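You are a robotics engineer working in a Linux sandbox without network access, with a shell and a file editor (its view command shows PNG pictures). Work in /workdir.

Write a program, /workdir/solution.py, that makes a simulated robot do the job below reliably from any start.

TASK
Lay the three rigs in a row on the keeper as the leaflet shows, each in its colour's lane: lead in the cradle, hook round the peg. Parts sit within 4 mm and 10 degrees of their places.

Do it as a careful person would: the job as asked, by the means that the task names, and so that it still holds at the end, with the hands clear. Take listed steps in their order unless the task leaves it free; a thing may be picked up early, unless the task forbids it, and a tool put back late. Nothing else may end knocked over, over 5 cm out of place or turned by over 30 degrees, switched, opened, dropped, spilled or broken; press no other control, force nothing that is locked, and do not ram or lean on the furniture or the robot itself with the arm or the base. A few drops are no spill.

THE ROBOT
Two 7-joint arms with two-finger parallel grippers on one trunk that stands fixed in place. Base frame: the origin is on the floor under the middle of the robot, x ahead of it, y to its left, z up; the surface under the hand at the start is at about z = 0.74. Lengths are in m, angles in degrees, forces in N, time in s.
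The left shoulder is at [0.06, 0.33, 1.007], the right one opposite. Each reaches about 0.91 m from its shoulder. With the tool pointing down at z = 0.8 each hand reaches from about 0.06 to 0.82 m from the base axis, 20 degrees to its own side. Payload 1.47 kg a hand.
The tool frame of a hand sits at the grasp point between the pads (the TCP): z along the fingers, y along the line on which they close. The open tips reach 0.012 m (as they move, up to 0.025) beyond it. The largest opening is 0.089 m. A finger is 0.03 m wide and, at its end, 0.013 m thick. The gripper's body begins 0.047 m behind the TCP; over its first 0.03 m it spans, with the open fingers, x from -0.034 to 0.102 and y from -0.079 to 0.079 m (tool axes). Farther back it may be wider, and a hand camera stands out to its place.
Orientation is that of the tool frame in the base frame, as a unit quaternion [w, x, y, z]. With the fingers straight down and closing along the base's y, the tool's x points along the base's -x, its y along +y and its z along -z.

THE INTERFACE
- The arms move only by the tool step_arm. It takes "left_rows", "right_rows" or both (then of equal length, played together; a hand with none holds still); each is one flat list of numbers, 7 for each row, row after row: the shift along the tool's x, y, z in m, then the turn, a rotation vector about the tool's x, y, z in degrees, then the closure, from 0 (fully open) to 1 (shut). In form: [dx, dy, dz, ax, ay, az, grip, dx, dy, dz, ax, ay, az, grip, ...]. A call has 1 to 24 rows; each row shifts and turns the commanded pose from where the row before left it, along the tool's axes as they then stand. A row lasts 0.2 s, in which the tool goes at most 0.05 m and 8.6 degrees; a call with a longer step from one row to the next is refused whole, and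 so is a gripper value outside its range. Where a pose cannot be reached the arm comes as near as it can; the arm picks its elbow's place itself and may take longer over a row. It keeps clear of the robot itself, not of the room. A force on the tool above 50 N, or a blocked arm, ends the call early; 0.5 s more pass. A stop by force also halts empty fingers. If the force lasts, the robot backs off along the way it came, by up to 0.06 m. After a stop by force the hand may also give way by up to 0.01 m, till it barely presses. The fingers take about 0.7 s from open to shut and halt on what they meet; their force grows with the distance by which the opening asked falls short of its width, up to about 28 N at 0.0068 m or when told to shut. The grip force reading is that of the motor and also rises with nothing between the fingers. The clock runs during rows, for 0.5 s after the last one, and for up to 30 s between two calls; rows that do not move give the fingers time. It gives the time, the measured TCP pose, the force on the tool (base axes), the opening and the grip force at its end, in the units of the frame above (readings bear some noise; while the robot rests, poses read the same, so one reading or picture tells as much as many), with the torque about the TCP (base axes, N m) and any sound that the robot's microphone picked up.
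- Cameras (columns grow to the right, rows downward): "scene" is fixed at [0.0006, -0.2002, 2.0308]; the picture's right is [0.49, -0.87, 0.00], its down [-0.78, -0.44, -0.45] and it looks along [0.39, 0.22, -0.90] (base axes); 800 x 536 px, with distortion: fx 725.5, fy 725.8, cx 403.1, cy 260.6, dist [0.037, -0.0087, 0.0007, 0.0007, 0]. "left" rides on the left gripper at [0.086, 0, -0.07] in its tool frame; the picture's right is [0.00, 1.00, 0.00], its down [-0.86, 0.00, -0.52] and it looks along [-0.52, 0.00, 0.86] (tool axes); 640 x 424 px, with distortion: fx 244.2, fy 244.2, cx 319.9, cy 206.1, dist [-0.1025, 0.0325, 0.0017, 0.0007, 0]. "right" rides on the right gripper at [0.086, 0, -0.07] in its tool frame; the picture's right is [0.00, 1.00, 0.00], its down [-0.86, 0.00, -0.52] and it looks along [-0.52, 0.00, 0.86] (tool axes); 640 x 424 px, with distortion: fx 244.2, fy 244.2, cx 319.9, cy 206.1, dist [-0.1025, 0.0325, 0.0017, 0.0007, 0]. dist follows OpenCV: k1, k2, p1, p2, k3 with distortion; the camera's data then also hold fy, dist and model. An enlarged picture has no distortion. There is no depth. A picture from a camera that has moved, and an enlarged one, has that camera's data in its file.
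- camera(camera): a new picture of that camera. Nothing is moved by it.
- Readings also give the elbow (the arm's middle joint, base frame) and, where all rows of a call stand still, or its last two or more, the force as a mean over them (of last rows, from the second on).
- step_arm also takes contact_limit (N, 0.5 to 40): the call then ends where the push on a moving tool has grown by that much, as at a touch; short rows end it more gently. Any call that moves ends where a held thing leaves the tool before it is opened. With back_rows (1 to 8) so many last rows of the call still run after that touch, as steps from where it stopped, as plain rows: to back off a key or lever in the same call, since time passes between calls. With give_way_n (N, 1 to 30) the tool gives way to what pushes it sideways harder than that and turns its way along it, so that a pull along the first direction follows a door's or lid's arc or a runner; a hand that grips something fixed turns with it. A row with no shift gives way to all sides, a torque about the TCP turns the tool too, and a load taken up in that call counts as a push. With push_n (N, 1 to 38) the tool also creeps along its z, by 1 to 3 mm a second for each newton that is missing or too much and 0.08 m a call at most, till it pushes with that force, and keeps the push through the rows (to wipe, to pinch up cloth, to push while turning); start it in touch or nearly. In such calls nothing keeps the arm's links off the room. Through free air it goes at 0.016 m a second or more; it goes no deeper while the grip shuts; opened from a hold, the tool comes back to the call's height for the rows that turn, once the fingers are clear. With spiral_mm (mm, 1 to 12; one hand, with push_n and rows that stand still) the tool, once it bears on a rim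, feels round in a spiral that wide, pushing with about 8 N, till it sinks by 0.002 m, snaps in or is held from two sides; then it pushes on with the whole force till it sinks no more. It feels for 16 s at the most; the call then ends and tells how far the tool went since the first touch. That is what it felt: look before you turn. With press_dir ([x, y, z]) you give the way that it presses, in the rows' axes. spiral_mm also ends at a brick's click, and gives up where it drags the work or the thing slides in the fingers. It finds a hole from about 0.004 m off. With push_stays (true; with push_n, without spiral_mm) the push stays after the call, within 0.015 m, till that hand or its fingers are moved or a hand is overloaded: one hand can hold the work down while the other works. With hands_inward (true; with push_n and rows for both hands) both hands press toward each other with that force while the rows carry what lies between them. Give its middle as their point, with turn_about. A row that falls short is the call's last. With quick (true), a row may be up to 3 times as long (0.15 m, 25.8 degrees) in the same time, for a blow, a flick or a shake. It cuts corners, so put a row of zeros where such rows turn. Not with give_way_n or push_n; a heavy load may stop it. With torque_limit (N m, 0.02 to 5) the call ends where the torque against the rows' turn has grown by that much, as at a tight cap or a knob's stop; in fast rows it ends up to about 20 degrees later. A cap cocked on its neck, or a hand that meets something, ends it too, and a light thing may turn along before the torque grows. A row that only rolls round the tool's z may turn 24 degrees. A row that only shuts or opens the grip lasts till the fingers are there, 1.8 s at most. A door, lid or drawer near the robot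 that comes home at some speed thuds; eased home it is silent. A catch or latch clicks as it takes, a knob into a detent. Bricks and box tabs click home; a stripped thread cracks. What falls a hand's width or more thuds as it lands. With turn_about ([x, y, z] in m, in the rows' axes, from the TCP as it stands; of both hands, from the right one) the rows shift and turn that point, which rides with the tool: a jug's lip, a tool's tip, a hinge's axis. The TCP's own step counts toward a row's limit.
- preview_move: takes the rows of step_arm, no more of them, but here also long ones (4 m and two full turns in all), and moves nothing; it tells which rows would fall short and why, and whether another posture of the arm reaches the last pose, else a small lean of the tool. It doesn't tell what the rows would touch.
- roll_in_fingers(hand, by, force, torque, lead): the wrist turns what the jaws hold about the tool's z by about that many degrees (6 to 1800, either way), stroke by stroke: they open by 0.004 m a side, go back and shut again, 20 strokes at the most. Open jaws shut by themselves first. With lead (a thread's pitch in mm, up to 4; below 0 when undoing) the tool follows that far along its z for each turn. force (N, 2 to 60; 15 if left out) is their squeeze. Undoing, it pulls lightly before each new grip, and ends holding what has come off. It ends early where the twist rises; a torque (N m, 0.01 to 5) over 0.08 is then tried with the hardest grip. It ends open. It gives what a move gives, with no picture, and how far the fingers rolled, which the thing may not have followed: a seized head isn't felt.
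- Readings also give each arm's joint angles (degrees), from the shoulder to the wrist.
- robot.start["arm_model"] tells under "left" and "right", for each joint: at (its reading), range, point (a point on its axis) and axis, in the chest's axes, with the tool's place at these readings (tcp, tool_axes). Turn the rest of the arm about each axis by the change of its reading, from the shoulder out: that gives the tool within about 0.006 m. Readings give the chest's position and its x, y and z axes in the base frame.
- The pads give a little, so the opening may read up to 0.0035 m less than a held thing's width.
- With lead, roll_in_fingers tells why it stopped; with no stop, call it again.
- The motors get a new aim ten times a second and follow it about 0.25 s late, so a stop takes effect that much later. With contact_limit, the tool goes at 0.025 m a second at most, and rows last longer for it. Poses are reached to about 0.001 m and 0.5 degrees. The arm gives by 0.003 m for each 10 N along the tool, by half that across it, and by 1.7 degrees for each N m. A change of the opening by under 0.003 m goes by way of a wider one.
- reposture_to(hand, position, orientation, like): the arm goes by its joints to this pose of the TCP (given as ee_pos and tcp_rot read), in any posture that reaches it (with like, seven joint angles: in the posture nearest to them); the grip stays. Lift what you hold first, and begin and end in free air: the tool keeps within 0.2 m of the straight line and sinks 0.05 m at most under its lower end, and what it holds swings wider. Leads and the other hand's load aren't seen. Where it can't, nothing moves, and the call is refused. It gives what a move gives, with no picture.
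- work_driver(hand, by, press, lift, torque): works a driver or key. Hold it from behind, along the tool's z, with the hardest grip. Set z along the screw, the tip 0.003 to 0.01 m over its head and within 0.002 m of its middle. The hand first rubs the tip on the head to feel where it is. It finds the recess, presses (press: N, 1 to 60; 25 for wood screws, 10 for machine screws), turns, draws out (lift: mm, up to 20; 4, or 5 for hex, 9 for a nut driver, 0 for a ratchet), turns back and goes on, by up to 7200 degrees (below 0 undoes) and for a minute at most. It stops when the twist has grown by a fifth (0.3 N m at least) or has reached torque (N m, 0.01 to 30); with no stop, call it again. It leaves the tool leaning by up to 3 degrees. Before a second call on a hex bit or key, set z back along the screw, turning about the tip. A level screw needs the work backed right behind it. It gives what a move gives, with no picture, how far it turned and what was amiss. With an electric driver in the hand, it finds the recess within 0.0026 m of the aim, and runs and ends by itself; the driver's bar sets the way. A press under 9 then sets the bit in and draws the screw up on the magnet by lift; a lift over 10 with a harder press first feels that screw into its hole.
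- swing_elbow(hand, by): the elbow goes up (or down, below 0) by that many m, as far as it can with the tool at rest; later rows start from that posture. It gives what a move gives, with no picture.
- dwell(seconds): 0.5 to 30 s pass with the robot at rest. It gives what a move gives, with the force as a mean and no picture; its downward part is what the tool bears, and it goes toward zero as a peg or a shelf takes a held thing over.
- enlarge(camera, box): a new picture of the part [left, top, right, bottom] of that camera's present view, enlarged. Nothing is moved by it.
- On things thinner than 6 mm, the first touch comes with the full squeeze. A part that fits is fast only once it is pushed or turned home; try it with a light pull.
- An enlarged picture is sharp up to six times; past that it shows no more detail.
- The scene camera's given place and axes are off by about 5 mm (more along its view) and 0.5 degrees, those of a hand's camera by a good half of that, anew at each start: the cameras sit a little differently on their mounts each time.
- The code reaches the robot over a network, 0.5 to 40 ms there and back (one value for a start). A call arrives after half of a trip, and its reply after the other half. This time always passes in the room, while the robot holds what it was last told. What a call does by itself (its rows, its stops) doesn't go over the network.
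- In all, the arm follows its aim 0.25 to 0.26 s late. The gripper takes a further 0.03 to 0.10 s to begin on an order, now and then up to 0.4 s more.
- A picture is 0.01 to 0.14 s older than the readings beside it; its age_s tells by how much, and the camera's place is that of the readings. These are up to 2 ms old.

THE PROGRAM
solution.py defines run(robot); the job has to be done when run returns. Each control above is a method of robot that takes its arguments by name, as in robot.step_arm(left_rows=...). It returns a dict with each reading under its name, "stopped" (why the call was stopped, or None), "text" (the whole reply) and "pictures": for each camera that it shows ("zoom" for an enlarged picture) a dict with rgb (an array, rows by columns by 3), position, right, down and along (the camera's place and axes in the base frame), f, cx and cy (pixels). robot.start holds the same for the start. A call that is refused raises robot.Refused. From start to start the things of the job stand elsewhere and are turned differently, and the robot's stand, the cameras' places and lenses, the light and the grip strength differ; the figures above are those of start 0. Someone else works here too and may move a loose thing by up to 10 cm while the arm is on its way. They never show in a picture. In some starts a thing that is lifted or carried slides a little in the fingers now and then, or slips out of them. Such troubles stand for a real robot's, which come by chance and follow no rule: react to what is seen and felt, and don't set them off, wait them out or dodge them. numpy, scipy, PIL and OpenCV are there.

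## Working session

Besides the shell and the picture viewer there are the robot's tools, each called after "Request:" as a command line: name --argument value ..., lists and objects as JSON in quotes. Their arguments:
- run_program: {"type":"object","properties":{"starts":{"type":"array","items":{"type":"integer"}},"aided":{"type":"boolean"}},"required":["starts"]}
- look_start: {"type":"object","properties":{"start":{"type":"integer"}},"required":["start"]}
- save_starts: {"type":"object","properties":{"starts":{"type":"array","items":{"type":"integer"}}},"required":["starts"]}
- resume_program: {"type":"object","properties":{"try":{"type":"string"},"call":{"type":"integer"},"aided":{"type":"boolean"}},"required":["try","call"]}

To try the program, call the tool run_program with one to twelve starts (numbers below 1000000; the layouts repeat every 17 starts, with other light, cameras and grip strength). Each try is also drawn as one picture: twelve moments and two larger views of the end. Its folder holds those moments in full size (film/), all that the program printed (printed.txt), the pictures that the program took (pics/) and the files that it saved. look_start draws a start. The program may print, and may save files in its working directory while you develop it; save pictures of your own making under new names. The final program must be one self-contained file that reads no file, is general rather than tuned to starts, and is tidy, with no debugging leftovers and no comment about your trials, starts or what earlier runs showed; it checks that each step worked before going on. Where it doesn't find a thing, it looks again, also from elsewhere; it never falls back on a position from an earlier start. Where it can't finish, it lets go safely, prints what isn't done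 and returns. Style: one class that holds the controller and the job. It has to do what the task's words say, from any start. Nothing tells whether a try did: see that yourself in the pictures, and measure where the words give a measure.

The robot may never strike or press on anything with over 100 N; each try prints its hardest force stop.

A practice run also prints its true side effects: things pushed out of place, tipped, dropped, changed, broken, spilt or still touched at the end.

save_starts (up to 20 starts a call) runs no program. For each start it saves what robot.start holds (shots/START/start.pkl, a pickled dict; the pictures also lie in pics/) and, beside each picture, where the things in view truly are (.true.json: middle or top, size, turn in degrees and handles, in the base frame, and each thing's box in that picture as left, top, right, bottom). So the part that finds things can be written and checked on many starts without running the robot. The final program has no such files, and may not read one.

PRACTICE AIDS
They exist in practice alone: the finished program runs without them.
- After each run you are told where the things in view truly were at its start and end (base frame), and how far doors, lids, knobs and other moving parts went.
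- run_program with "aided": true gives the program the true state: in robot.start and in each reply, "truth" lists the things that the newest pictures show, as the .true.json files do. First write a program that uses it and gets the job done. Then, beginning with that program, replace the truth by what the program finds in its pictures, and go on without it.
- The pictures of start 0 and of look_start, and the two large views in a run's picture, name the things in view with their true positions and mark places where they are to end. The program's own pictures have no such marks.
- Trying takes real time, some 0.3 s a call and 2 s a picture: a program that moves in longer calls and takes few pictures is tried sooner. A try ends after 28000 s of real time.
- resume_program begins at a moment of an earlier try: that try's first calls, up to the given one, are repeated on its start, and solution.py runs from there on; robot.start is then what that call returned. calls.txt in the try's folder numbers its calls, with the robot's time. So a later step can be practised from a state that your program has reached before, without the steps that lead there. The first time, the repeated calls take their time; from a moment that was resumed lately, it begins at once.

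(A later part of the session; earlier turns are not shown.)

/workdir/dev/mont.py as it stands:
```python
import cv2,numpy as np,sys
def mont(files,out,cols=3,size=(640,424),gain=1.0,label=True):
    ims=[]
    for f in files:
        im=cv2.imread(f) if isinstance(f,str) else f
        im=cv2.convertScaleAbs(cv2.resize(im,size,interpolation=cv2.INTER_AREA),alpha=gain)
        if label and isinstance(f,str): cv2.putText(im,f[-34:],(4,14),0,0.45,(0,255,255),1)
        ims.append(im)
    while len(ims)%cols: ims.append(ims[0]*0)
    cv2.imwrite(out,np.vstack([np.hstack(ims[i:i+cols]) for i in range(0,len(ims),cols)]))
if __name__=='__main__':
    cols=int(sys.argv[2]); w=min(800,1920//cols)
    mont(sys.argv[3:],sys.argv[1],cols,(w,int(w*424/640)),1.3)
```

```bash
cd /workdir; cat dev/p3_debug.py dev/p4_red.py dev/v.py dev/t4.py dev/mk.sh
```

```text
# ================= development only =================
import functools, pickle, time as _time, traceback
np.set_printoptions(precision=4, suppress=True, linewidth=200)
CAP = 620
_log = open("log.txt", "w"); _job = None; _depth = [0]; _truth = {}; _n = [0]
def _p(*a): print(f"{_job.state['clock']:6.1f}", " " * _depth[0], *a, file=_log, flush=True)
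def _f(x):
    if isinstance(x, np.ndarray) and x.shape == (6,): return "[%.4f %.4f %.4f %.1f %.1f %.1f]" % tuple(x)
    if isinstance(x, SimpleNamespace) and hasattr(x, "misfit"): return f"{_f(x.pose)} m{x.misfit*1000:.2f} w{x.wire:.2f}" + (f" e{x.eye:.2f}" if hasattr(x, "eye") else "")
    if isinstance(x, (str, float, int, bool, type(None))): return str(x)
    if isinstance(x, np.ndarray) and x.size == 2: return str(x)
    return "."
def _tr(colour, kind):
    t = _truth.get(colour + (" beaded hook" if kind == "hook" else " lead weight"))
    if not t: return ""
    a = np.radians(t["yaw"]); c = np.array(t["centre"])
    if kind == "hook": c = c + 0.0122 * np.array([np.cos(a), np.sin(a), 0]) - 0.0092 * np.array([-np.sin(a), np.cos(a), 0]) * np.cos(np.radians(t["tilt"]))
    return f"TRUE {c.round(4)} {wrap(t['yaw'] + 180):.0f} t{t['tilt']}"
def _wrap(name):
    fn = getattr(RigJob, name)
    def w(self, *a, **k):
        _p(name, *[_f(x) for x in a]); _depth[0] += 1
        try: r = fn(self, *a, **k)
        finally: _depth[0] -= 1
        _p(" ->", _f(r)); return r
    setattr(RigJob, name, w)
for _m in "feel calibrate survey examine in_hand pick put_down carry fetch seat check tow".split():
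    if hasattr(RigJob, _m): _wrap(_m)
_look = RigJob.look
def _look2(self, hand, point, half):
    if self.state['clock'] > CAP: raise TimeoutError
    v = _look(self, hand, point, half); _n[0] += 1; v.n = _n[0]
    t = _rep[0].get("truth") or []; t = t["things"] if isinstance(t, dict) else t
    _truth.update({x["name"]: x for x in t})
    pickle.dump((_rep[0]["pictures"]["zoom"], self.mount.get(hand), self.keeper, t, self.pose(hand)), open(f"v{v.n:03d}.pkl", "wb"))
    return v
RigJob.look = _look2
_fit = fit_part
def fit_part(views, colour, kind, pose, spread):
    r = _fit(views, colour, kind, pose, spread)
    if depth(views[0], pose[:3]) < 0.3:
        _p("fit", [v.n for v in views], colour, kind, _f(r), _tr(colour, kind))
        for v in views:
            im = v.rgb[..., ::-1].copy()
            cv2.polylines(im, [cv2.convexHull(np.clip(project(v, place(r.pose, BODY[kind])), -5000, 5000).round().astype(np.int32))], True, (255, 0, 255), 1)
            for u in np.clip(project(v, place(r.pose, WIRE)), -5000, 5000) if kind == "hook" else []: cv2.circle(im, tuple(int(x) for x in u.round()), 2, (0, 255, 0), -1)
            cv2.imwrite(f"v{v.n:03d}.jpg", im)
    return r
_fk = fit_keeper
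def fit_keeper(views, keeper, known):
    r = _fk(views, keeper, known); _p("keeper", _f(r[1]), (r[0][:3] * 1000).round(1), np.degrees(r[0][3:]).round(2), f"{r[2]*1000:.2f}", _truth.get("rig keeper", {}).get("centre")); return r
for _m in ("follow", "travel"):
    def _mk(fn, name):
        def w(self, hand, path, **k):
            r = fn(self, hand, path, **k); end = np.atleast_2d(path)[-1]; d = self.pose(hand) - end
            q = self.state[hand + "_joint angles"]
            if self.state["stopped"] or (name == "follow" and np.linalg.norm(d[:3]) > 0.003) or abs(q[2]) > 35:
                _p(name, hand, str(self.state["stopped"]).split(": ")[-1][:22], _f(self.pose(hand)), "off", (d[:3] * 1000).round(1), "F", self.state[hand + "_contact_force"], "w", self.state[hand + "_width"], "J3", q[2])
            return r
        return w
    setattr(RigJob, _m, _mk(getattr(RigJob, _m), _m))
_rep = [None]
class _Spy:
    def __init__(s, r): s._r = r
    def __getattr__(s, n): return getattr(s._r, n)
    def enlarge(s, **k): _rep[0] = s._r.enlarge(**k); return _rep[0]
def run(robot):
    global _job
    _job = RigJob(_Spy(robot))
    try: TEST(_job) if "TEST" in globals() else _job.run()
    except Exception: _p(traceback.format_exc()); print("EXCEPTION")
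    print("t", _job.state["clock"], "pics", _n[0])
CAP = 330
def TEST(j):
    j.approach("left", REST["left"]); j.find_keeper(); j.calibrate("right")
    j.lay("red"); j.survey("blue")
import sys,os,pickle,cv2; sys.path.insert(0,'/workdir/dev')
from mont import mont
import glob
ims=[]
for a in sys.argv[1:]:
    if '_' in a or '/' in a: d=a if '/' in a else glob.glob('/workdir/runs/'+a.replace('_','_start'))[0]; tag=a; continue
    f=f'{d}/v{int(a):03d}'
    im=cv2.imread(f+'.jpg') if os.path.exists(f+'.jpg') else pickle.load(open(f+'.pkl','rb'))[0]['rgb'][...,::-1].copy()
    cv2.putText(im,f'{tag} {a}',(6,24),0,0.8,(0,255,255),2); ims.append(im)
cols=2 if len(ims)<=4 else 3 if len(ims)<=6 else 4
w={2:640,3:520,4:440}[cols]
mont(ims,'/tmp/m.png',cols,(w,w*424//640),1.25)
import sys,pickle,time; sys.path.insert(0,'/workdir/dev')
from p1_vision import *
np.set_printoptions(precision=4,suppress=True,linewidth=170)
def lv(run,n):
    import glob
    p,m,k,t,h=pickle.load(open(glob.glob('/workdir/runs/'+run.replace('_','_start'))[0]+f'/v{n:03d}.pkl','rb'))
    v=make_view(p,np.zeros(6) if m is None else m); v.n=n; v.truth=t; v.hand=h; v.keeper=k
    if k is not None: ignore_keeper(v,k)
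    return v
if __name__=='__main__':
    V=[lv('010_5',7),lv('010_5',8)]
    for c in LANES:
        t=time.process_time(); r=match_parts(V,c); print(r,time.process_time()-t)
    print(V[0].f, V[0].ridges.maps.shape)
#!/bin/sh
cd /workdir; cat dev/p1_vision.py dev/p2_job.py $* > solution.py; python3 -m py_compile solution.py
```

Request:
run_program --starts '[4,5,6,7,16,0]' --aided true

```text
start 4: the program ran to its end; ended at 338 s after 287 calls; force stops 0; side effects: pressed on wallx- with the arm or base; picture: runs/011_start4/film.png
truly, at the start (base frame, m): red beaded hook middle [0.52, 0.117, 0.749], turned -33.0 degrees; red lead weight middle [0.555, -0.035, 0.748], turned 16.0 degrees; yellow beaded hook middle [0.214, 0.14, 0.749], turned 173.0 degrees; yellow lead weight middle [0.349, 0.251, 0.748], turned -8.0 degrees; blue beaded hook middle [0.303, 0.165, 0.754], turned -94.0 degrees; blue lead weight middle [0.354, 0.071, 0.758], turned -131.0 degrees; blue rig braid middle [0.352, 0.1, 0.751]; rig parts board middle [0.37, 0.075, 0.747], turned -90.0 degrees; rig keeper middle [0.36, -0.28, 0.753], turned -90.0 degrees; red rig braid middle [0.505, 0.031, 0.749]; yellow rig braid middle [0.255, 0.203, 0.747]; rig leaflet middle [0.735, -0.094, 0.873], turned -95.0 degrees
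truly, at the end (base frame, m): red beaded hook middle [0.339, -0.217, 0.757], turned -176.0 degrees; red lead weight middle [0.297, -0.397, 0.76], turned -90.0 degrees; yellow beaded hook middle [0.216, 0.142, 0.748], turned 169.0 degrees; yellow lead weight middle [0.349, 0.257, 0.748], turned 6.0 degrees; blue beaded hook middle [0.315, 0.167, 0.754], turned -124.0 degrees; blue lead weight middle [0.369, 0.083, 0.758], turned -125.0 degrees; red rig braid middle [0.309, -0.295, 0.754]; rig keeper middle [0.36, -0.28, 0.753], turned -90.0 degrees
EXCEPTION
t 338.3 pics 32

start 5: the program ran to its end; ended at 345 s after 243 calls; force stops 0; side effects: none; picture: runs/011_start5/film.png
truly, at the start (base frame, m): red beaded hook middle [0.378, 0.147, 0.754], turned 139.0 degrees; red lead weight middle [0.451, 0.034, 0.757], turned 177.0 degrees; yellow beaded hook middle [0.349, 0.243, 0.745], turned 1.0 degrees; yellow lead weight middle [0.526, 0.132, 0.748], turned -119.0 degrees; blue beaded hook middle [0.287, 0.153, 0.754], turned 73.0 degrees; blue lead weight middle [0.354, 0.017, 0.758], turned 129.0 degrees; rig parts board middle [0.339, 0.065, 0.747], turned -89.0 degrees; red rig braid middle [0.409, 0.095, 0.75]; blue rig braid middle [0.334, 0.087, 0.75]; yellow rig braid middle [0.466, 0.207, 0.743]; rig leaflet middle [0.722, -0.117, 0.873], turned -98.0 degrees; rig keeper middle [0.36, -0.33, 0.753], turned -90.0 degrees
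truly, at the end (base frame, m): red beaded hook middle [0.323, -0.279, 0.757], turned -64.0 degrees; red lead weight middle [0.321, -0.384, 0.775], turned 16.0 degrees; yellow beaded hook middle [0.349, 0.243, 0.745], turned 1.0 degrees; yellow lead weight middle [0.526, 0.132, 0.748], turned -119.0 degrees; blue beaded hook middle [0.287, 0.153, 0.754], turned 73.0 degrees; blue lead weight middle [0.354, 0.017, 0.758], turned 129.0 degrees; red rig braid middle [0.35, -0.329, 0.76]; rig keeper middle [0.36, -0.33, 0.753], turned -90.0 degrees
EXCEPTION
t 344.6 pics 54

start 6: the program ran to its end; ended at 168 s after 121 calls; force stops 0; side effects: none; picture: runs/011_start6/film.png
truly, at the start (base frame, m): red beaded hook middle [0.6, 0.012, 0.745], turned 135.0 degrees; red lead weight middle [0.559, 0.136, 0.748], turned 29.0 degrees; yellow beaded hook middle [0.269, 0.207, 0.756], turned -86.0 degrees; yellow lead weight middle [0.285, 0.093, 0.758], turned 11.0 degrees; blue beaded hook middle [0.385, 0.104, 0.754], turned 151.0 degrees; blue lead weight middle [0.306, 0.041, 0.757], turned -64.0 degrees; rig keeper middle [0.36, -0.28, 0.753], turned -90.0 degrees; blue rig braid middle [0.36, 0.078, 0.75]; rig parts board middle [0.357, 0.096, 0.747], turned -93.0 degrees; rig leaflet middle [0.747, -0.111, 0.873], turned -95.0 degrees; yellow rig braid middle [0.273, 0.109, 0.75]; red rig braid middle [0.566, 0.074, 0.741]
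truly, at the end (base frame, m): red beaded hook middle [0.317, -0.222, 0.761], turned -93.0 degrees; red lead weight middle [0.325, -0.233, 0.76], turned 99.0 degrees; yellow beaded hook middle [0.269, 0.207, 0.756], turned -86.0 degrees; yellow lead weight middle [0.285, 0.093, 0.758], turned 11.0 degrees; blue beaded hook middle [0.385, 0.104, 0.754], turned 151.0 degrees; blue lead weight middle [0.306, 0.041, 0.757], turned -64.0 degrees; blue rig braid middle [0.36, 0.078, 0.75]; rig parts board middle [0.357, 0.096, 0.747], turned -93.0 degrees; yellow rig braid middle [0.273, 0.109, 0.75]
t 167.9 pics 30

start 7: the program ran to its end; ended at 331 s after 252 calls; force stops 0; side effects: none; picture: runs/011_start7/film.png
truly, at the start (base frame, m): red beaded hook middle [0.541, 0.171, 0.754], turned -140.0 degrees; red lead weight middle [0.596, 0.085, 0.757], turned -20.0 degrees; yellow beaded hook middle [0.342, 0.203, 0.745], turned 134.0 degrees; yellow lead weight middle [0.439, 0.095, 0.757], turned -145.0 degrees; blue beaded hook middle [0.464, 0.178, 0.754], turned -36.0 degrees; blue lead weight middle [0.46, 0.04, 0.757], turned -151.0 degrees; rig keeper middle [0.51, -0.28, 0.753], turned -90.0 degrees; yellow rig braid middle [0.385, 0.159, 0.745]; blue rig braid middle [0.51, 0.097, 0.75]; rig parts board middle [0.539, 0.097, 0.747], turned -91.0 degrees; red rig braid middle [0.558, 0.11, 0.75]
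truly, at the end (base frame, m): red beaded hook middle [0.474, -0.228, 0.757], turned -69.0 degrees; red lead weight middle [0.47, -0.338, 0.775], turned -124.0 degrees; yellow beaded hook middle [0.342, 0.203, 0.745], turned 134.0 degrees; yellow lead weight middle [0.439, 0.095, 0.757], turned -145.0 degrees; blue beaded hook middle [0.464, 0.178, 0.754], turned -36.0 degrees; blue lead weight middle [0.46, 0.04, 0.757], turned -151.0 degrees; red rig braid middle [0.491, -0.287, 0.759]; rig keeper middle [0.51, -0.28, 0.753], turned -90.0 degrees; blue rig braid middle [0.51, 0.097, 0.75]; rig parts board middle [0.539, 0.097, 0.747], turned -91.0 degrees; rig leaflet middle [0.901, -0.118, 0.873], turned -86.0 degrees; yellow rig braid middle [0.385, 0.159, 0.745]
EXCEPTION
t 331.0 pics 63

start 16: the program ran to its end; ended at 257 s after 189 calls; force stops 0; side effects: none; picture: runs/011_start16/film.png
truly, at the start (base frame, m): red beaded hook middle [0.381, 0.148, 0.754], turned 153.0 degrees; red lead weight middle [0.448, 0.037, 0.757], turned -93.0 degrees; yellow beaded hook middle [0.398, 0.21, 0.75], turned 120.0 degrees; yellow lead weight middle [0.503, 0.062, 0.753], turned -27.0 degrees; blue beaded hook middle [0.261, 0.09, 0.754], turned 121.0 degrees; blue lead weight middle [0.31, -0.012, 0.757], turned 156.0 degrees; yellow rig braid middle [0.428, 0.154, 0.748]; red rig braid middle [0.396, 0.094, 0.75]; rig keeper middle [0.36, -0.33, 0.753], turned -90.0 degrees; rig parts board middle [0.351, 0.023, 0.747], turned -91.0 degrees; blue rig braid middle [0.314, 0.066, 0.75]; rig leaflet middle [0.731, -0.232, 0.873], turned -99.0 degrees
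truly, at the end (base frame, m): red beaded hook middle [0.324, -0.278, 0.757], turned -61.0 degrees; red lead weight middle [0.324, -0.394, 0.775], turned 161.0 degrees; yellow beaded hook middle [0.398, 0.217, 0.747], turned 140.0 degrees; yellow lead weight middle [0.504, 0.064, 0.753], turned -30.0 degrees; blue beaded hook middle [0.261, 0.092, 0.754], turned 118.0 degrees; blue lead weight middle [0.31, -0.01, 0.757], turned 155.0 degrees; rig parts board middle [0.352, 0.026, 0.747], turned -91.0 degrees; blue rig braid middle [0.314, 0.067, 0.75]; yellow rig braid middle [0.428, 0.157, 0.75]
t 257.4 pics 38

start 0: the program ran to its end; ended at 351 s after 248 calls; force stops 0; side effects: none; picture: runs/011_start0/film.png
truly, at the start (base frame, m): red beaded hook middle [0.518, 0.141, 0.754], turned 152.0 degrees; red lead weight middle [0.601, 0.083, 0.757], turned 146.0 degrees; yellow beaded hook middle [0.383, 0.306, 0.745], turned 51.0 degrees; yellow lead weight middle [0.532, 0.302, 0.748], turned 0.0 degrees; blue beaded hook middle [0.408, 0.132, 0.754], turned 141.0 degrees; blue lead weight middle [0.456, 0.037, 0.757], turned 64.0 degrees; blue rig braid middle [0.45, 0.097, 0.75]; yellow rig braid middle [0.471, 0.315, 0.741]; red rig braid middle [0.557, 0.109, 0.75]; rig parts board middle [0.52, 0.075, 0.747], turned -90.0 degrees; rig keeper middle [0.51, -0.28, 0.753], turned -90.0 degrees
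truly, at the end (base frame, m): red beaded hook middle [0.474, -0.227, 0.757], turned -66.0 degrees; red lead weight middle [0.474, -0.338, 0.775], turned -24.0 degrees; yellow beaded hook middle [0.383, 0.306, 0.745], turned 51.0 degrees; yellow lead weight middle [0.532, 0.302, 0.748], turned 0.0 degrees; blue beaded hook middle [0.408, 0.132, 0.754], turned 141.0 degrees; blue lead weight middle [0.456, 0.037, 0.757], turned 64.0 degrees; red rig braid middle [0.501, -0.282, 0.759]; rig keeper middle [0.51, -0.28, 0.753], turned -90.0 degrees; yellow rig braid middle [0.471, 0.315, 0.741]; rig parts board middle [0.52, 0.075, 0.747], turned -90.0 degrees; rig leaflet middle [0.801, -0.089, 0.873], turned -85.0 degrees; blue rig braid middle [0.45, 0.097, 0.751]
EXCEPTION
t 350.9 pics 54
```

```bash
cd /workdir; cat runs/011_start4/log.txt | cut -c1-200; echo ======; cat runs/011_start5/log.txt | cut -c1-200 | head -70
```

```text
   6.1  calibrate right
  18.2   travel right the arm was blocked (f [0.3550 -0.2816 0.9313 -4.5 -20.2 1.0] off [ 4.2 23.9 47.3] F [0.3, 0.2, 0.6] w 0.0885 J3 3.0
  20.8   travel right the arm was blocked; t [0.3482 -0.2716 0.9206 -26.7 -13.7 1.5] off [ -2.6 -10.8  21.7] F [-0.4, 0.2, 0.9] w 0.0885 J3 2.6
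  21.7   keeper [0.3539 -0.2802 0.7517 -0.0 0.0 0.0] [2.6 3.  2.4] [-0.05 -0.04 -0.24] 0.15 [0.36, -0.28, 0.753]
  21.7   -> None
  21.7  survey red
  24.4   travel right the arm was blocked; t [0.3534 -0.2643 0.9290 -23.2 -13.7 1.7] off [  59.5 -355.6 -168.7] F [-0.7, -0.6, -0.1] w 0.0885 J3 5.2
  33.2   -> True
  33.2  fetch red
  33.2   examine right red hook
  41.8    fit [10, 11] red hook [0.5259 0.1025 0.7481 147.0 -9.1 7.0] m0.18 w0.85 TRUE [0.5253 0.1027 0.749 ] 147 t9
  41.8    -> [0.5259 0.1025 0.7481 147.0 -9.1 7.0]
  41.8   pick right red hook [0.5259 0.1025 0.7481 147.0 -9.1 7.0] False 0.004
  46.3    follow right the force on the tool  [0.5265 0.1026 0.7485 147.0 -4.4 0.1] off [ 0.9 -0.1  4.3] F [-0.4, 0.5, 0.6] w 0.0296 J3 4.4
  46.3    feel right
  48.9     -> [0.0005 0.0164]
  50.7    follow right the force on the tool  [0.5276 0.1036 0.7487 147.1 -4.5 -0.2] off [-15.3 -17.2  -0.1] F [0.8, 0.8, 0.9] w 0.0162 J3 4.6
  54.0    follow right the force on the tool  [0.5267 0.1043 0.7485 147.1 -4.5 0.0] off [0.  0.8 4.4] F [1.1, -1.7, -0.1] w 0.0298 J3 4.9
  54.0    feel right
  56.5     -> [0.0045 0.0164]
  58.4    follow right the force on the tool  [0.5270 0.1050 0.7488 146.9 -4.7 0.2] off [-16.2 -17.4   0.2] F [-1.4, 0.1, 3.1] w 0.016 J3 5.0
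  61.6    follow right the force on the tool  [0.5274 0.1043 0.7487 147.1 -4.5 -0.1] off [0.5 0.3 4.5] F [0.5, -0.6, 0.7] w 0.0302 J3 5.2
  61.6    feel right
  64.2     -> [-0.0006  0.0085]
  66.0    follow right the force on the tool  [0.5276 0.1052 0.7489 147.2 -4.5 -0.2] off [ -9.8 -21.2   0.2] F [0.3, 0.4, 3.3] w 0.0159 J3 5.4
  69.2    -> None
  69.2   -> False
  69.2  fetch red
  69.2   examine right red hook
  73.7    fit [12, 13] red hook [0.5288 0.1063 0.7480 145.8 -8.1 5.3] m0.19 w0.98 TRUE [0.528  0.1067 0.749 ] 146 t10
  73.7    -> [0.5288 0.1063 0.7480 145.8 -8.1 5.3]
  73.7   pick right red hook [0.5288 0.1063 0.7480 145.8 -8.1 5.3] False 0.004
  78.1    follow right the force on the tool  [0.5295 0.1067 0.7487 145.8 -4.0 0.4] off [0.9 0.3 4.6] F [0.0, -1.1, 0.9] w 0.0296 J3 6.6
  78.1    feel right
  80.7     -> [0.0089 0.0129]
  82.5    follow right the force on the tool  [0.5290 0.1066 0.7488 145.9 -4.0 0.3] off [-16.2 -16.9   0.1] F [-0.1, -1.1, 3.4] w 0.0162 J3 6.7
  85.7    follow right the force on the tool  [0.5352 0.1033 0.7482 145.9 -4.1 0.0] off [ 0.4 -0.1  5.1] F [-0.2, -0.6, 0.3] w 0.0302 J3 7.0
  85.7    feel right
  88.2     -> [0.0151 0.0396]
  90.1    follow right the force on the tool  [0.5358 0.1030 0.7483 145.4 -4.2 -0.0] off [-15.8 -16.7   0. ] F [-0.9, -1.3, 3.6] w 0.0162 J3 7.1
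  93.3    follow right the force on the tool  [0.5365 0.1049 0.7480 145.9 -3.8 0.1] off [0.7 0.7 4.9] F [-0.9, 0.4, 0.2] w 0.0307 J3 7.2
  93.3    feel right
  95.8     -> [0.0131 0.0155]
  97.7    follow right the force on the tool  [0.5384 0.1048 0.7483 145.8 -3.7 -0.1] off [-15.4 -16.6   0.1] F [1.2, -0.9, 3.0] w 0.0163 J3 7.2
 100.8    -> None
 100.8   -> False
 100.8  fetch red
 100.8   examine right red hook
 105.3    fit [14, 15] red hook [0.5324 0.1111 0.7475 144.5 -8.3 7.7] m0.17 w0.94 TRUE [0.5315 0.1115 0.749 ] 144 t9
 105.3    -> [0.5324 0.1111 0.7475 144.5 -8.3 7.7]
 105.3   pick right red hook [0.5324 0.1111 0.7475 144.5 -8.3 7.7] False 0.004
 109.6    follow right the force on the tool  [0.5328 0.1116 0.7486 144.6 -4.6 0.0] off [0.6 0.4 5.1] F [0.7, -0.5, -0.1] w 0.0296 J3 9.0
 109.6    feel right
 112.2     -> [-0.0073  0.0192]
 114.0    follow right the force on the tool  [0.5321 0.1120 0.7488 144.6 -4.6 0.0] off [-10.5 -20.9   0.1] F [-2.3, -1.1, 1.9] w 0.016 J3 9.1
 117.3    follow right the force on the tool  [0.5271 0.1164 0.7493 144.6 -4.0 -0.1] off [0.4 0.2 4.8] F [-1.2, -0.8, 0.2] w 0.0302 J3 9.2
 117.3    feel right
 119.8     -> [-0.003   0.0092]
 121.7    follow right the force on the tool  [0.5278 0.1177 0.7493 144.3 -4.1 -0.1] off [-10.2 -20.6   0. ] F [0.0, 0.5, 3.3] w 0.0158 J3 9.3
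 125.0    follow right the force on the tool  [0.5276 0.1170 0.7495 144.6 -4.1 -0.1] off [ 0.4 -0.5  5. ] F [-0.7, 0.4, 0.6] w 0.0299 J3 9.5
 125.0    feel right
 127.5     -> [-0.0122  0.0253]
 129.4    follow right the force on the tool  [0.5281 0.1184 0.7492 144.6 -4.0 -0.1] off [-10.5 -20.5  -0.3] F [-0.5, -0.6, 3.3] w 0.0163 J3 9.6
 132.5    -> None
 132.5   -> False
 132.5  fetch red
 132.5   examine right red hook
 137.0    fit [16, 17] red hook [0.5348 0.1152 0.7477 140.6 -9.1 11.2] m0.14 w0.82 TRUE [0.5335 0.1152 0.748 ] 140 t10
 137.0    -> [0.5348 0.1152 0.7477 140.6 -9.1 11.2]
 137.0   pick right red hook [0.5348 0.1152 0.7477 140.6 -9.1 11.2] False 0.004
 141.3    follow right the force on the tool  [0.5347 0.1151 0.7490 140.3 -4.6 -0.2] off [ 0.2 -0.2  5.3] F [-0.4, 0.0, 0.2] w 0.0295 J3 10.5
 141.3    feel right
 143.9     -> [-0.0017  0.0241]
 145.7    follow right the force on the tool  [0.5347 0.1162 0.7488 140.3 -4.7 0.0] off [-11.8 -20.6   0. ] F [0.6, -1.0, 3.1] w 0.0159 J3 10.7
 149.0    follow right the force on the tool  [0.5352 0.1160 0.7491 140.7 -4.5 -0.1] off [0.3 0.1 5.4] F [0.0, -0.2, 0.8] w 0.0299 J3 10.8
 149.0    feel right
 151.5     -> [-0.0011  0.0288]
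 153.4    follow right the force on the tool  [0.5366 0.1177 0.7489 140.7 -4.5 0.0] off [-11.  -19.6  -0.1] F [-0.6, -1.0, 3.2] w 0.0166 J3 10.8
 156.4    follow right the force on the tool  [0.5357 0.1168 0.7490 140.7 -4.5 0.3] off [-0.4 -0.6  5.3] F [-0.4, -0.2, 0.7] w 0.0292 J3 11.0
 156.4    feel right
 158.9     -> [-0.0038  0.0252]
 160.9    follow right the force on the tool  [0.5369 0.1184 0.7488 140.7 -4.5 0.1] off [-11.5 -19.9  -0.1] F [0.1, -0.4, 1.2] w 0.0159 J3 11.1
 164.0    -> None
 164.0   -> False
 164.0  fetch red
 164.0   examine right red hook
 168.5    fit [18, 19] red hook [0.5361 0.1192 0.7475 126.9 -7.9 9.8] m0.14 w0.93 TRUE [0.5352 0.1198 0.748 ] 127 t12
 168.5    -> [0.5361 0.1192 0.7475 126.9 -7.9 9.8]
 168.5   pick right red hook [0.5361 0.1192 0.7475 126.9 -7.9 9.8] False 0.004
 172.6    follow right the force on the tool  [0.5372 0.1189 0.7496 126.5 -3.9 0.2] off [ 1.3 -0.5  6. ] F [-0.8, -0.2, 0.5] w 0.0297 J3 9.7
 172.6    feel right
 175.2     -> [-0.0114  0.023 ]
 177.0    follow right the force on the tool  [0.5379 0.1189 0.7493 126.5 -3.9 0.1] off [-15.8 -17.2   0. ] F [-0.2, -0.5, 2.6] w 0.016 J3 9.7
 180.2    follow right the force on the tool  [0.5323 0.1247 0.7499 127.0 -3.9 0.2] off [-0.5 -0.7  5.4] F [0.3, 0.5, 0.4] w 0.0301 J3 10.1
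 180.2    feel right
 182.8     -> [-0.0198  0.0131]
 184.7    follow right the force on the tool  [0.5331 0.1249 0.7498 127.0 -4.4 0.2] off [-16.1 -17.6  -0.3] F [-0.7, -1.2, 1.9] w 0.0158 J3 10.4
 187.9    follow right the force on the tool  [0.5342 0.1253 0.7500 127.0 -3.9 0.2] off [ 0.7 -0.1  5.5] F [0.1, -0.7, 1.1] w 0.0302 J3 10.3
 187.9    feel right
 190.5     -> [-0.022   0.0016]
 193.6    -> None
 193.6   -> False
 193.6  fetch red
 193.6   examine right red hook
 198.1    fit [20, 21] red hook [0.5386 0.1208 0.7465 120.5 -5.5 13.7] m0.17 w0.90 TRUE [0.5377 0.122  0.746 ] 121 t16
 198.1    -> [0.5386 0.1208 0.7465 120.5 -5.5 13.7]
 198.1   pick right red hook [0.5386 0.1208 0.7465 120.5 -5.5 13.7] False 0.004
 202.3    follow right the force on the tool  [0.5391 0.1212 0.7496 120.6 -2.8 0.2] off [0.6 0.2 7.1] F [0.6, -0.5, 0.5] w 0.03 J3 9.7
 202.3    feel right
 204.8     -> [-0.0166  0.0206]
 206.7    follow right the force on the tool  [0.5405 0.1230 0.7489 120.7 -2.8 0.2] off [-16.5 -13.6  -0.4] F [0.2, 0.1, 0.4] w 0.0159 J3 9.8
 209.8    follow right the force on the tool  [0.5365 0.1296 0.7496 120.7 -2.6 -0.2] off [-0.7  0.6  6.4] F [-0.6, 0.5, 1.6] w 0.03 J3 9.8
 209.8    feel right
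 212.4     -> [-0.007   0.0207]
 214.2    follow right the force on the tool  [0.5382 0.1289 0.7492 120.6 -2.5 0.1] off [-17.5 -15.    0. ] F [-0.3, 0.0, 2.3] w 0.0162 J3 9.8
 217.6    follow right the force on the tool  [0.5385 0.1299 0.7497 120.7 -2.7 -0.1] off [0.3 0.2 6.5] F [-1.0, 0.5, 0.5] w 0.0301 J3 10.1
 217.6    feel right
 220.1     -> [-0.0073  0.0154]
 221.9    follow right the force on the tool  [0.5382 0.1304 0.7495 120.3 -2.6 0.0] off [-18.5 -14.7  -0. ] F [-0.1, -0.8, 3.6] w 0.0165 J3 10.0
 225.1    follow right None [0.5396 0.1284 0.7915 120.3 -2.6 0.0] off [-0.2 -0.5 -3. ] F [-0.1, 0.2, 0.1] w 0.0214 J3 10.6
 225.1    -> None
 225.1   -> False
 225.1  fetch red
 225.1   examine right red hook
 229.5    fit [22, 23] red hook [0.5441 0.1259 0.7464 120.8 -2.9 17.4] m0.14 w0.73 TRUE [0.5433 0.126  0.745 ] 120 t13
 229.5    -> [0.5441 0.1259 0.7464 120.8 -2.9 17.4]
 229.5   pick right red hook [0.5441 0.1259 0.7464 120.8 -2.9 17.4] False 0.004
 233.7    follow right the force on the tool  [0.5452 0.1263 0.7490 120.7 -1.7 0.0] off [1.1 0.3 6.6] F [0.0, 0.0, 0.8] w 0.0303 J3 10.6
 233.7    feel right
 236.2     -> [-0.0041  0.0076]
 239.3    follow right the force on the tool  [0.5446 0.1267 0.7490 121.1 -1.6 -0.0] off [0.6 0.7 6.6] F [-0.9, -0.5, 0.6] w 0.0305 J3 10.8
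 239.3    feel right
 241.8     -> [0.0006 0.0151]
 249.7    -> [-0.0004 0.0000 0.0050 0.0 -1.3 17.3]
 249.7   carry right red hook [-0.0004 0.0000 0.0050 0.0 -1.3 17.3] . . [0.3229 -0.2452 0.7587 118.0 0.0 0.0]
 264.7    follow right the arm was blocked; t [0.3138 -0.1639 1.0489 119.9 0.1 0.4] off [  0.4 162.3  -0.6] F [0.3, 1.0, -1.6] w 0.0136 J3 4.3
 266.7    follow right the arm was blocked (f [0.3127 -0.1725 1.0427 120.4 0.3 0.8] off [ -0.7 153.7  43.5] F [0.3, 0.0, -0.9] w 0.0136 J3 6.6
 269.7    follow right the arm was blocked (f [0.3113 -0.2078 1.0136 119.6 0.7 1.2] off [-2.  50.4 30.4] F [0.8, 0.2, -1.0] w 0.0136 J3 6.6
 274.6    put_down right hook [-0.0004 0.0000 0.0050 0.0 -1.3 17.3] [0.3229 -0.2452 0.7587 118.0 0.0 0.0]
 277.3     follow right the force on the tool  [0.3230 -0.2449 0.7656 118.1 1.4 -3.5] off [-0.  -0.1 23.9] F [-0.3, -0.2, 0.0] w 0.0136 J3 3.2
 281.6     -> [0.3227 -0.2464 0.7704 118.1 0.1 13.8]
 281.6    -> True
 281.6   -> True
 281.6  seat red lead
 281.6   examine right red lead
 286.4    -> None
 286.4   -> False
 286.4  survey red
 303.6   -> True
 303.6  seat red lead
 303.6   examine right red lead
 313.8    fit [30, 31] red lead [0.3578 -0.2620 0.7593 313.0 -2.5 -0.6] m0.20 w1.00 TRUE [ 0.359 -0.264  0.76 ] -46 t120
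 313.8    -> [0.3578 -0.2620 0.7593 313.0 -2.5 -0.6]
 313.8   pick right red lead [0.3578 -0.2620 0.7593 313.0 -2.5 -0.6] True 0.003 0
 319.7    -> [-0.0008 0.0000 0.0032 0.0 -1.3 -0.4]
 325.0   follow right the arm was blocked (f [0.3247 -0.3371 0.7859 27.4 -0.2 -0.3] off [25.8 62.8 -2.8] F [-0.6, 0.3, -1.2] w 0.0187 J3 -15.1
 328.3   follow right the arm was blocked (f [0.3073 -0.3646 0.7790 58.1 1.0 0.1] off [ 8.4 35.3  1.3] F [-0.1, 0.0, -1.1] w 0.0187 J3 -18.3
 328.3   in_hand right red lead [-0.0008 0.0000 0.0032 0.0 -1.3 -0.4]
 329.2    fit [32] red lead [0.3069 -0.3661 0.7804 55.5 -2.3 -3.8] m0.42 w1.00 TRUE [ 0.308 -0.363  0.783] 58 t120
 329.2    -> [-0.0016 -0.0004 0.0014 -2.6 -3.3 -3.9]
 331.4   follow right the arm was blocked (f [0.2995 -0.3863 0.7775 84.1 1.1 0.3] off [ 1.  12.9 -0.2] F [-0.1, 0.0, 0.2] w 0.0187 J3 -26.1
 332.5   follow right the arm was blocked (f [0.3004 -0.3872 0.7769 85.4 1.2 0.0] off [ 1.9 11.9 14.2] F [0.3, 0.6, -1.5] w 0.0187 J3 -26.5
 335.9   follow right the arm was blocked; t [0.2986 -0.3854 0.7796 86.4 1.6 0.5] off [ -2.1   0.5 -42.5] F [0.3, -0.4, 0.6] w 0.0245 J3 -19.5
 335.9   check red lead
 338.3    follow right the arm was blocked; t [0.3160 -0.3929 0.8193 88.4 0.9 0.4] off [-12.9   7.8  -0.4] F [1.2, -1.3, -0.3] w 0.0887 J3 -20.4
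 338.3  Traceback (most recent call last):
  File "solution.py", line 1075, in run
    try: TEST(_job) if "TEST" in globals() else _job.run()
         ~~~~^^^^^^
  File "solution.py", line 1081, in TEST
    j.lay("red"); j.survey("blue")
    ~~~~~^^^^^^^
  File "solution.py", line 983, in lay
    worked = self.seat(colour, "hook" if "lead" in self.seated[colour] else "lead")
  File "solution.py", line 1028, in w
    try: r = fn(self, *a, **k)
             ~~^^^^^^^^^^^^^^^
  File "solution.py", line 952, in seat
    return self.check(colour, kind)
           ~~~~~~~~~~^^^^^^^^^^^^^^
  File "solution.py", line 1028, in w
    try: r = fn(self, *a, **k)
             ~~^^^^^^^^^^^^^^^
  File "solution.py", line 961, in check
    views.append(self.look("right", place(seat, BEND / 2 * (kind == "hook")), 0.045))
                 ~~~~~~~~~^^^^^^^^^^^^^^^^^^^^^^^^^^^^^^^^^^^^^^^^^^^^^^^^^^^^^^^^^^
  File "solution.py", line 1036, in _look2
    if self.state['clock'] > CAP: raise TimeoutError
                                  ^^^^^^^^^^^^^^^^^^
TimeoutError

======
   7.3  calibrate right
  25.5   keeper [0.3528 -0.3311 0.7520 -0.2 0.0 0.0] [ 0.1 -0.6  7.2] [-0.01  0.17  0.08] 0.13 [0.36, -0.33, 0.753]
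  25.5   -> None
  25.5  survey red
  34.9   -> True
  34.9  fetch red
  34.9   examine right red hook
  43.8    fit [9, 10] red hook [0.3740 0.1614 0.7566 318.3 -0.2 15.0] m0.15 w1.00 TRUE [0.3747 0.1618 0.754 ] -41 t13
  43.8    -> [0.3740 0.1614 0.7566 318.3 -0.2 15.0]
  43.8   pick right red hook [0.3740 0.1614 0.7566 318.3 -0.2 15.0] False 0.004
  50.3    -> [-0.0007 0.0000 0.0043 180.0 -0.5 14.8]
  50.3   carry right red hook [-0.0007 0.0000 0.0043 180.0 -0.5 14.8] . . [0.3219 -0.2960 0.7590 117.8 0.0 0.0]
  81.2    put_down right hook [-0.0007 0.0000 0.0043 180.0 -0.5 14.8] [0.3219 -0.2960 0.7590 117.8 0.0 0.0]
  85.0     follow right the force on the tool  [0.3226 -0.2953 0.7548 -61.8 -0.5 1.1] off [ 0.4  1.3 12.2] F [-0.3, -0.6, 0.7] w 0.0137 J3 16.7
  89.3     -> [0.3211 -0.2949 0.7593 118.3 -0.1 13.7]
  89.3    -> True
  89.3   -> True
  89.3  seat red lead
  89.3   examine right red lead
  99.3    fit [11, 12] red lead [0.3254 -0.3972 0.7695 277.7 21.6 -9.3] m1.14 w1.00 TRUE [ 0.325 -0.391  0.775] -171 t90
 109.8    fit [13, 14] red lead [0.3261 -0.3889 0.7704 70.1 36.1 -31.1] m1.64 w1.00 TRUE [ 0.325 -0.391  0.775] -171 t90
 114.9    fit [15, 16] red lead [0.3245 -0.3915 0.7764 42.8 45.4 -13.1] m2.06 w1.00 TRUE [ 0.325 -0.391  0.775] -171 t90
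 114.9    -> None
 114.9   -> False
 114.9  survey red
 131.3   -> True
 131.3  seat red lead
 131.3   examine right red lead
 142.5    fit [21, 22] red lead [0.3253 -0.3902 0.7728 78.6 41.2 -24.5] m1.55 w1.00 TRUE [ 0.325 -0.391  0.775] -171 t90
 147.6    fit [23, 24] red lead [0.3249 -0.3904 0.7739 69.7 49.3 30.8] m1.11 w1.00 TRUE [ 0.325 -0.391  0.775] -171 t90
 158.0    fit [25, 26] red lead [0.3245 -0.3946 0.7715 255.0 47.1 -28.4] m1.03 w1.00 TRUE [ 0.325 -0.391  0.775] -171 t90
 158.0    -> None
 158.0   -> False
 158.0  survey red
 175.2   -> True
 175.2  fetch red
 175.2   examine right red hook
 183.4    fit [31, 32] red hook [0.3208 -0.2958 0.7583 116.4 -0.4 18.9] m0.15 w0.81 TRUE [ 0.3201 -0.2938  0.757 ] 115 t14
 183.4    -> [0.3208 -0.2958 0.7583 116.4 -0.4 18.9]
 183.4   pick right red hook [0.3208 -0.2958 0.7583 116.4 -0.4 18.9] False 0.004
 189.5    -> [-0.0005 0.0000 0.0036 0.0 0.1 18.8]
 189.5   carry right red hook [-0.0005 0.0000 0.0036 0.0 0.1 18.8] . . [0.3219 -0.2960 0.7590 117.8 0.0 0.0]
 211.4    put_down right hook [-0.0005 0.0000 0.0036 0.0 0.1 18.8] [0.3219 -0.2960 0.7590 117.8 0.0 0.0]
 215.3     follow right the force on the tool  [0.3230 -0.2956 0.7545 117.9 -0.2 -4.7] off [ 1.1 -0.1 11.2] F [0.7, 0.3, 0.3] w 0.0134 J3 1.9
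 219.6     -> [0.3227 -0.2965 0.7589 117.9 -0.1 14.1]
 219.6    -> True
 219.6   -> True
 219.6  seat red lead
 219.6   examine right red lead
 225.6    fit [33, 34] red lead [0.3208 -0.3967 0.7702 92.7 -22.7 8.1] m1.17 w1.00 TRUE [ 0.321 -0.391  0.775] -169 t90
 235.9    fit [35, 36] red lead [0.3213 -0.3892 0.7705 250.9 -37.8 -31.5] m1.49 w1.00 TRUE [ 0.321 -0.391  0.775] -169 t90
 240.8    fit [37, 38] red lead [0.3214 -0.3909 0.7729 39.3 40.8 2.6] m1.90 w1.00 TRUE [ 0.321 -0.391  0.775] -169 t90
 240.8    -> None
 240.8   -> False
 240.8  survey red
 257.8   -> True
 257.8  seat red lead
 257.8   examine right red lead
 265.6    fit [43, 44] red lead [0.3236 -0.2983 0.7536 119.8 -51.9 8.5] m1.00 w1.00 TRUE [ 0.321 -0.391  0.775] -169 t90
 275.9    fit [45, 46] red lead [0.3203 -0.2913 0.7527 283.7 -49.4 -4.3] m1.02 w1.00 TRUE [ 0.321 -0.391  0.775] -169 t90
 280.8    fit [47, 48] red lead [0.3216 -0.2912 0.7521 273.3 -51.9 -19.9] m1.00 w1.00 TRUE [ 0.321 -0.391  0.775] -169 t90
 280.8    -> None
 280.8   -> False
 280.8  survey red
 297.4   -> True
 297.4  fetch red
 297.4   examine right red hook
 305.2    fit [53, 54] red hook [0.3219 -0.2956 0.7591 118.2 -5.0 19.2] m0.18 w0.78 TRUE [ 0.3223 -0.2939  0.757 ] 116 t14
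 305.2    -> [0.3219 -0.2956 0.7591 118.2 -5.0 19.2]
 305.2   pick right red hook [0.3219 -0.2956 0.7591 118.2 -5.0 19.2] False 0.004
```

View /workdir/runs/011_start4/film.png

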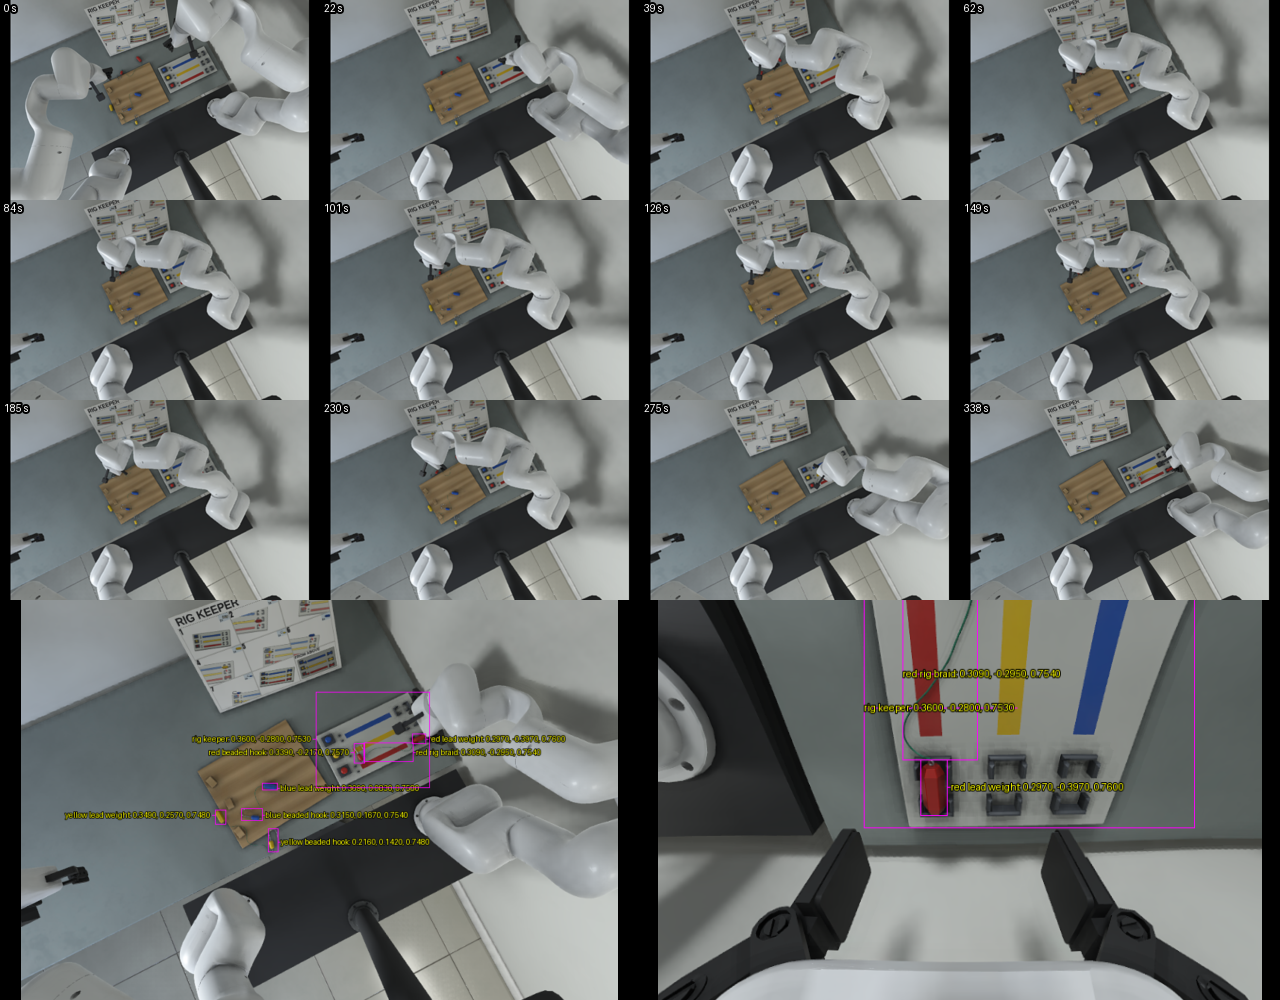

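```bash
cd /workdir; ls runs/011_start4 | head -20; ls runs/011_start4/film; sed -n 1,30p runs/011_start4/calls.txt | cut -c1-260; cat dev/mont.py; ls data data/s4
```

```text
calls.txt
film
film.png
log.txt
pics
printed.txt
solution.py
v001.pkl
v002.pkl
v003.pkl
v004.pkl
v005.pkl
v006.pkl
v007.pkl
v008.pkl
v009.pkl
v010.jpg
v010.pkl
v011.jpg
v011.pkl
00_0s.png
01_22s.png
02_39s.png
03_62s.png
04_84s.png
05_101s.png
06_126s.png
07_149s.png
08_185s.png
09_230s.png
10_275s.png
11_338s.png
1 3.1 s reposture_to
2 5.2 s reposture_to
3 6.1 s step_arm
4 6.1 s enlarge
5 8.0 s step_arm
6 8.9 s step_arm
7 8.9 s enlarge
8 10.6 s step_arm
9 11.5 s step_arm
10 11.5 s enlarge
11 12.7 s step_arm
12 15.4 s reposture_to
13 16.3 s step_arm
14 16.3 s enlarge
15 18.2 s reposture_to
16 19.1 s step_arm
17 19.1 s enlarge
18 20.8 s reposture_to
19 21.7 s step_arm
20 21.7 s enlarge
21 24.4 s reposture_to
22 25.3 s step_arm
23 25.3 s enlarge
24 27.8 s reposture_to
25 28.7 s step_arm
26 28.7 s enlarge
27 32.2 s reposture_to
28 33.2 s step_arm
29 33.2 s enlarge
30 37.4 s reposture_to
import cv2,numpy as np,sys
def mont(files,out,cols=3,size=(640,424),gain=1.0,label=True):
    ims=[]
    for f in files:
        im=cv2.imread(f) if isinstance(f,str) else f
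        im=cv2.convertScaleAbs(cv2.resize(im,size,interpolation=cv2.INTER_AREA),alpha=gain)
        if label and isinstance(f,str): cv2.putText(im,f[-34:],(4,14),0,0.45,(0,255,255),1)
        ims.append(im)
    while len(ims)%cols: ims.append(ims[0]*0)
    cv2.imwrite(out,np.vstack([np.hstack(ims[i:i+cols]) for i in range(0,len(ims),cols)]))
if __name__=='__main__':
    cols=int(sys.argv[2]); w=min(800,1920//cols)
    mont(sys.argv[3:],sys.argv[1],cols,(w,int(w*424/640)),1.3)
data:
s0
s1
s10
s11
s12
s13
s14
s15
s16
s2
s3
s4
s5
s6
s7
s8
s9

data/s4:
blue_hook0.pkl
blue_hook0.png
blue_hook1.pkl
blue_hook1.png
blue_lead0.pkl
blue_lead0.png
blue_lead1.pkl
blue_lead1.png
calls.txt
film
film.png
k0.pkl
k0.png
k1.pkl
k1.png
k2.pkl
k2.png
ov.pkl
ov.png
ov2.pkl
ov2.png
ovz.pkl
ovz.png
pics
printed.txt
red_hook0.pkl
red_hook0.png
red_hook1.pkl
red_hook1.png
red_lead0.pkl
red_lead0.png
red_lead1.pkl
red_lead1.png
solution.py
truth.pkl
yellow_hook0.pkl
yellow_hook0.png
yellow_hook1.pkl
yellow_hook1.png
yellow_lead0.pkl
yellow_lead0.png
yellow_lead1.pkl
yellow_lead1.png
```

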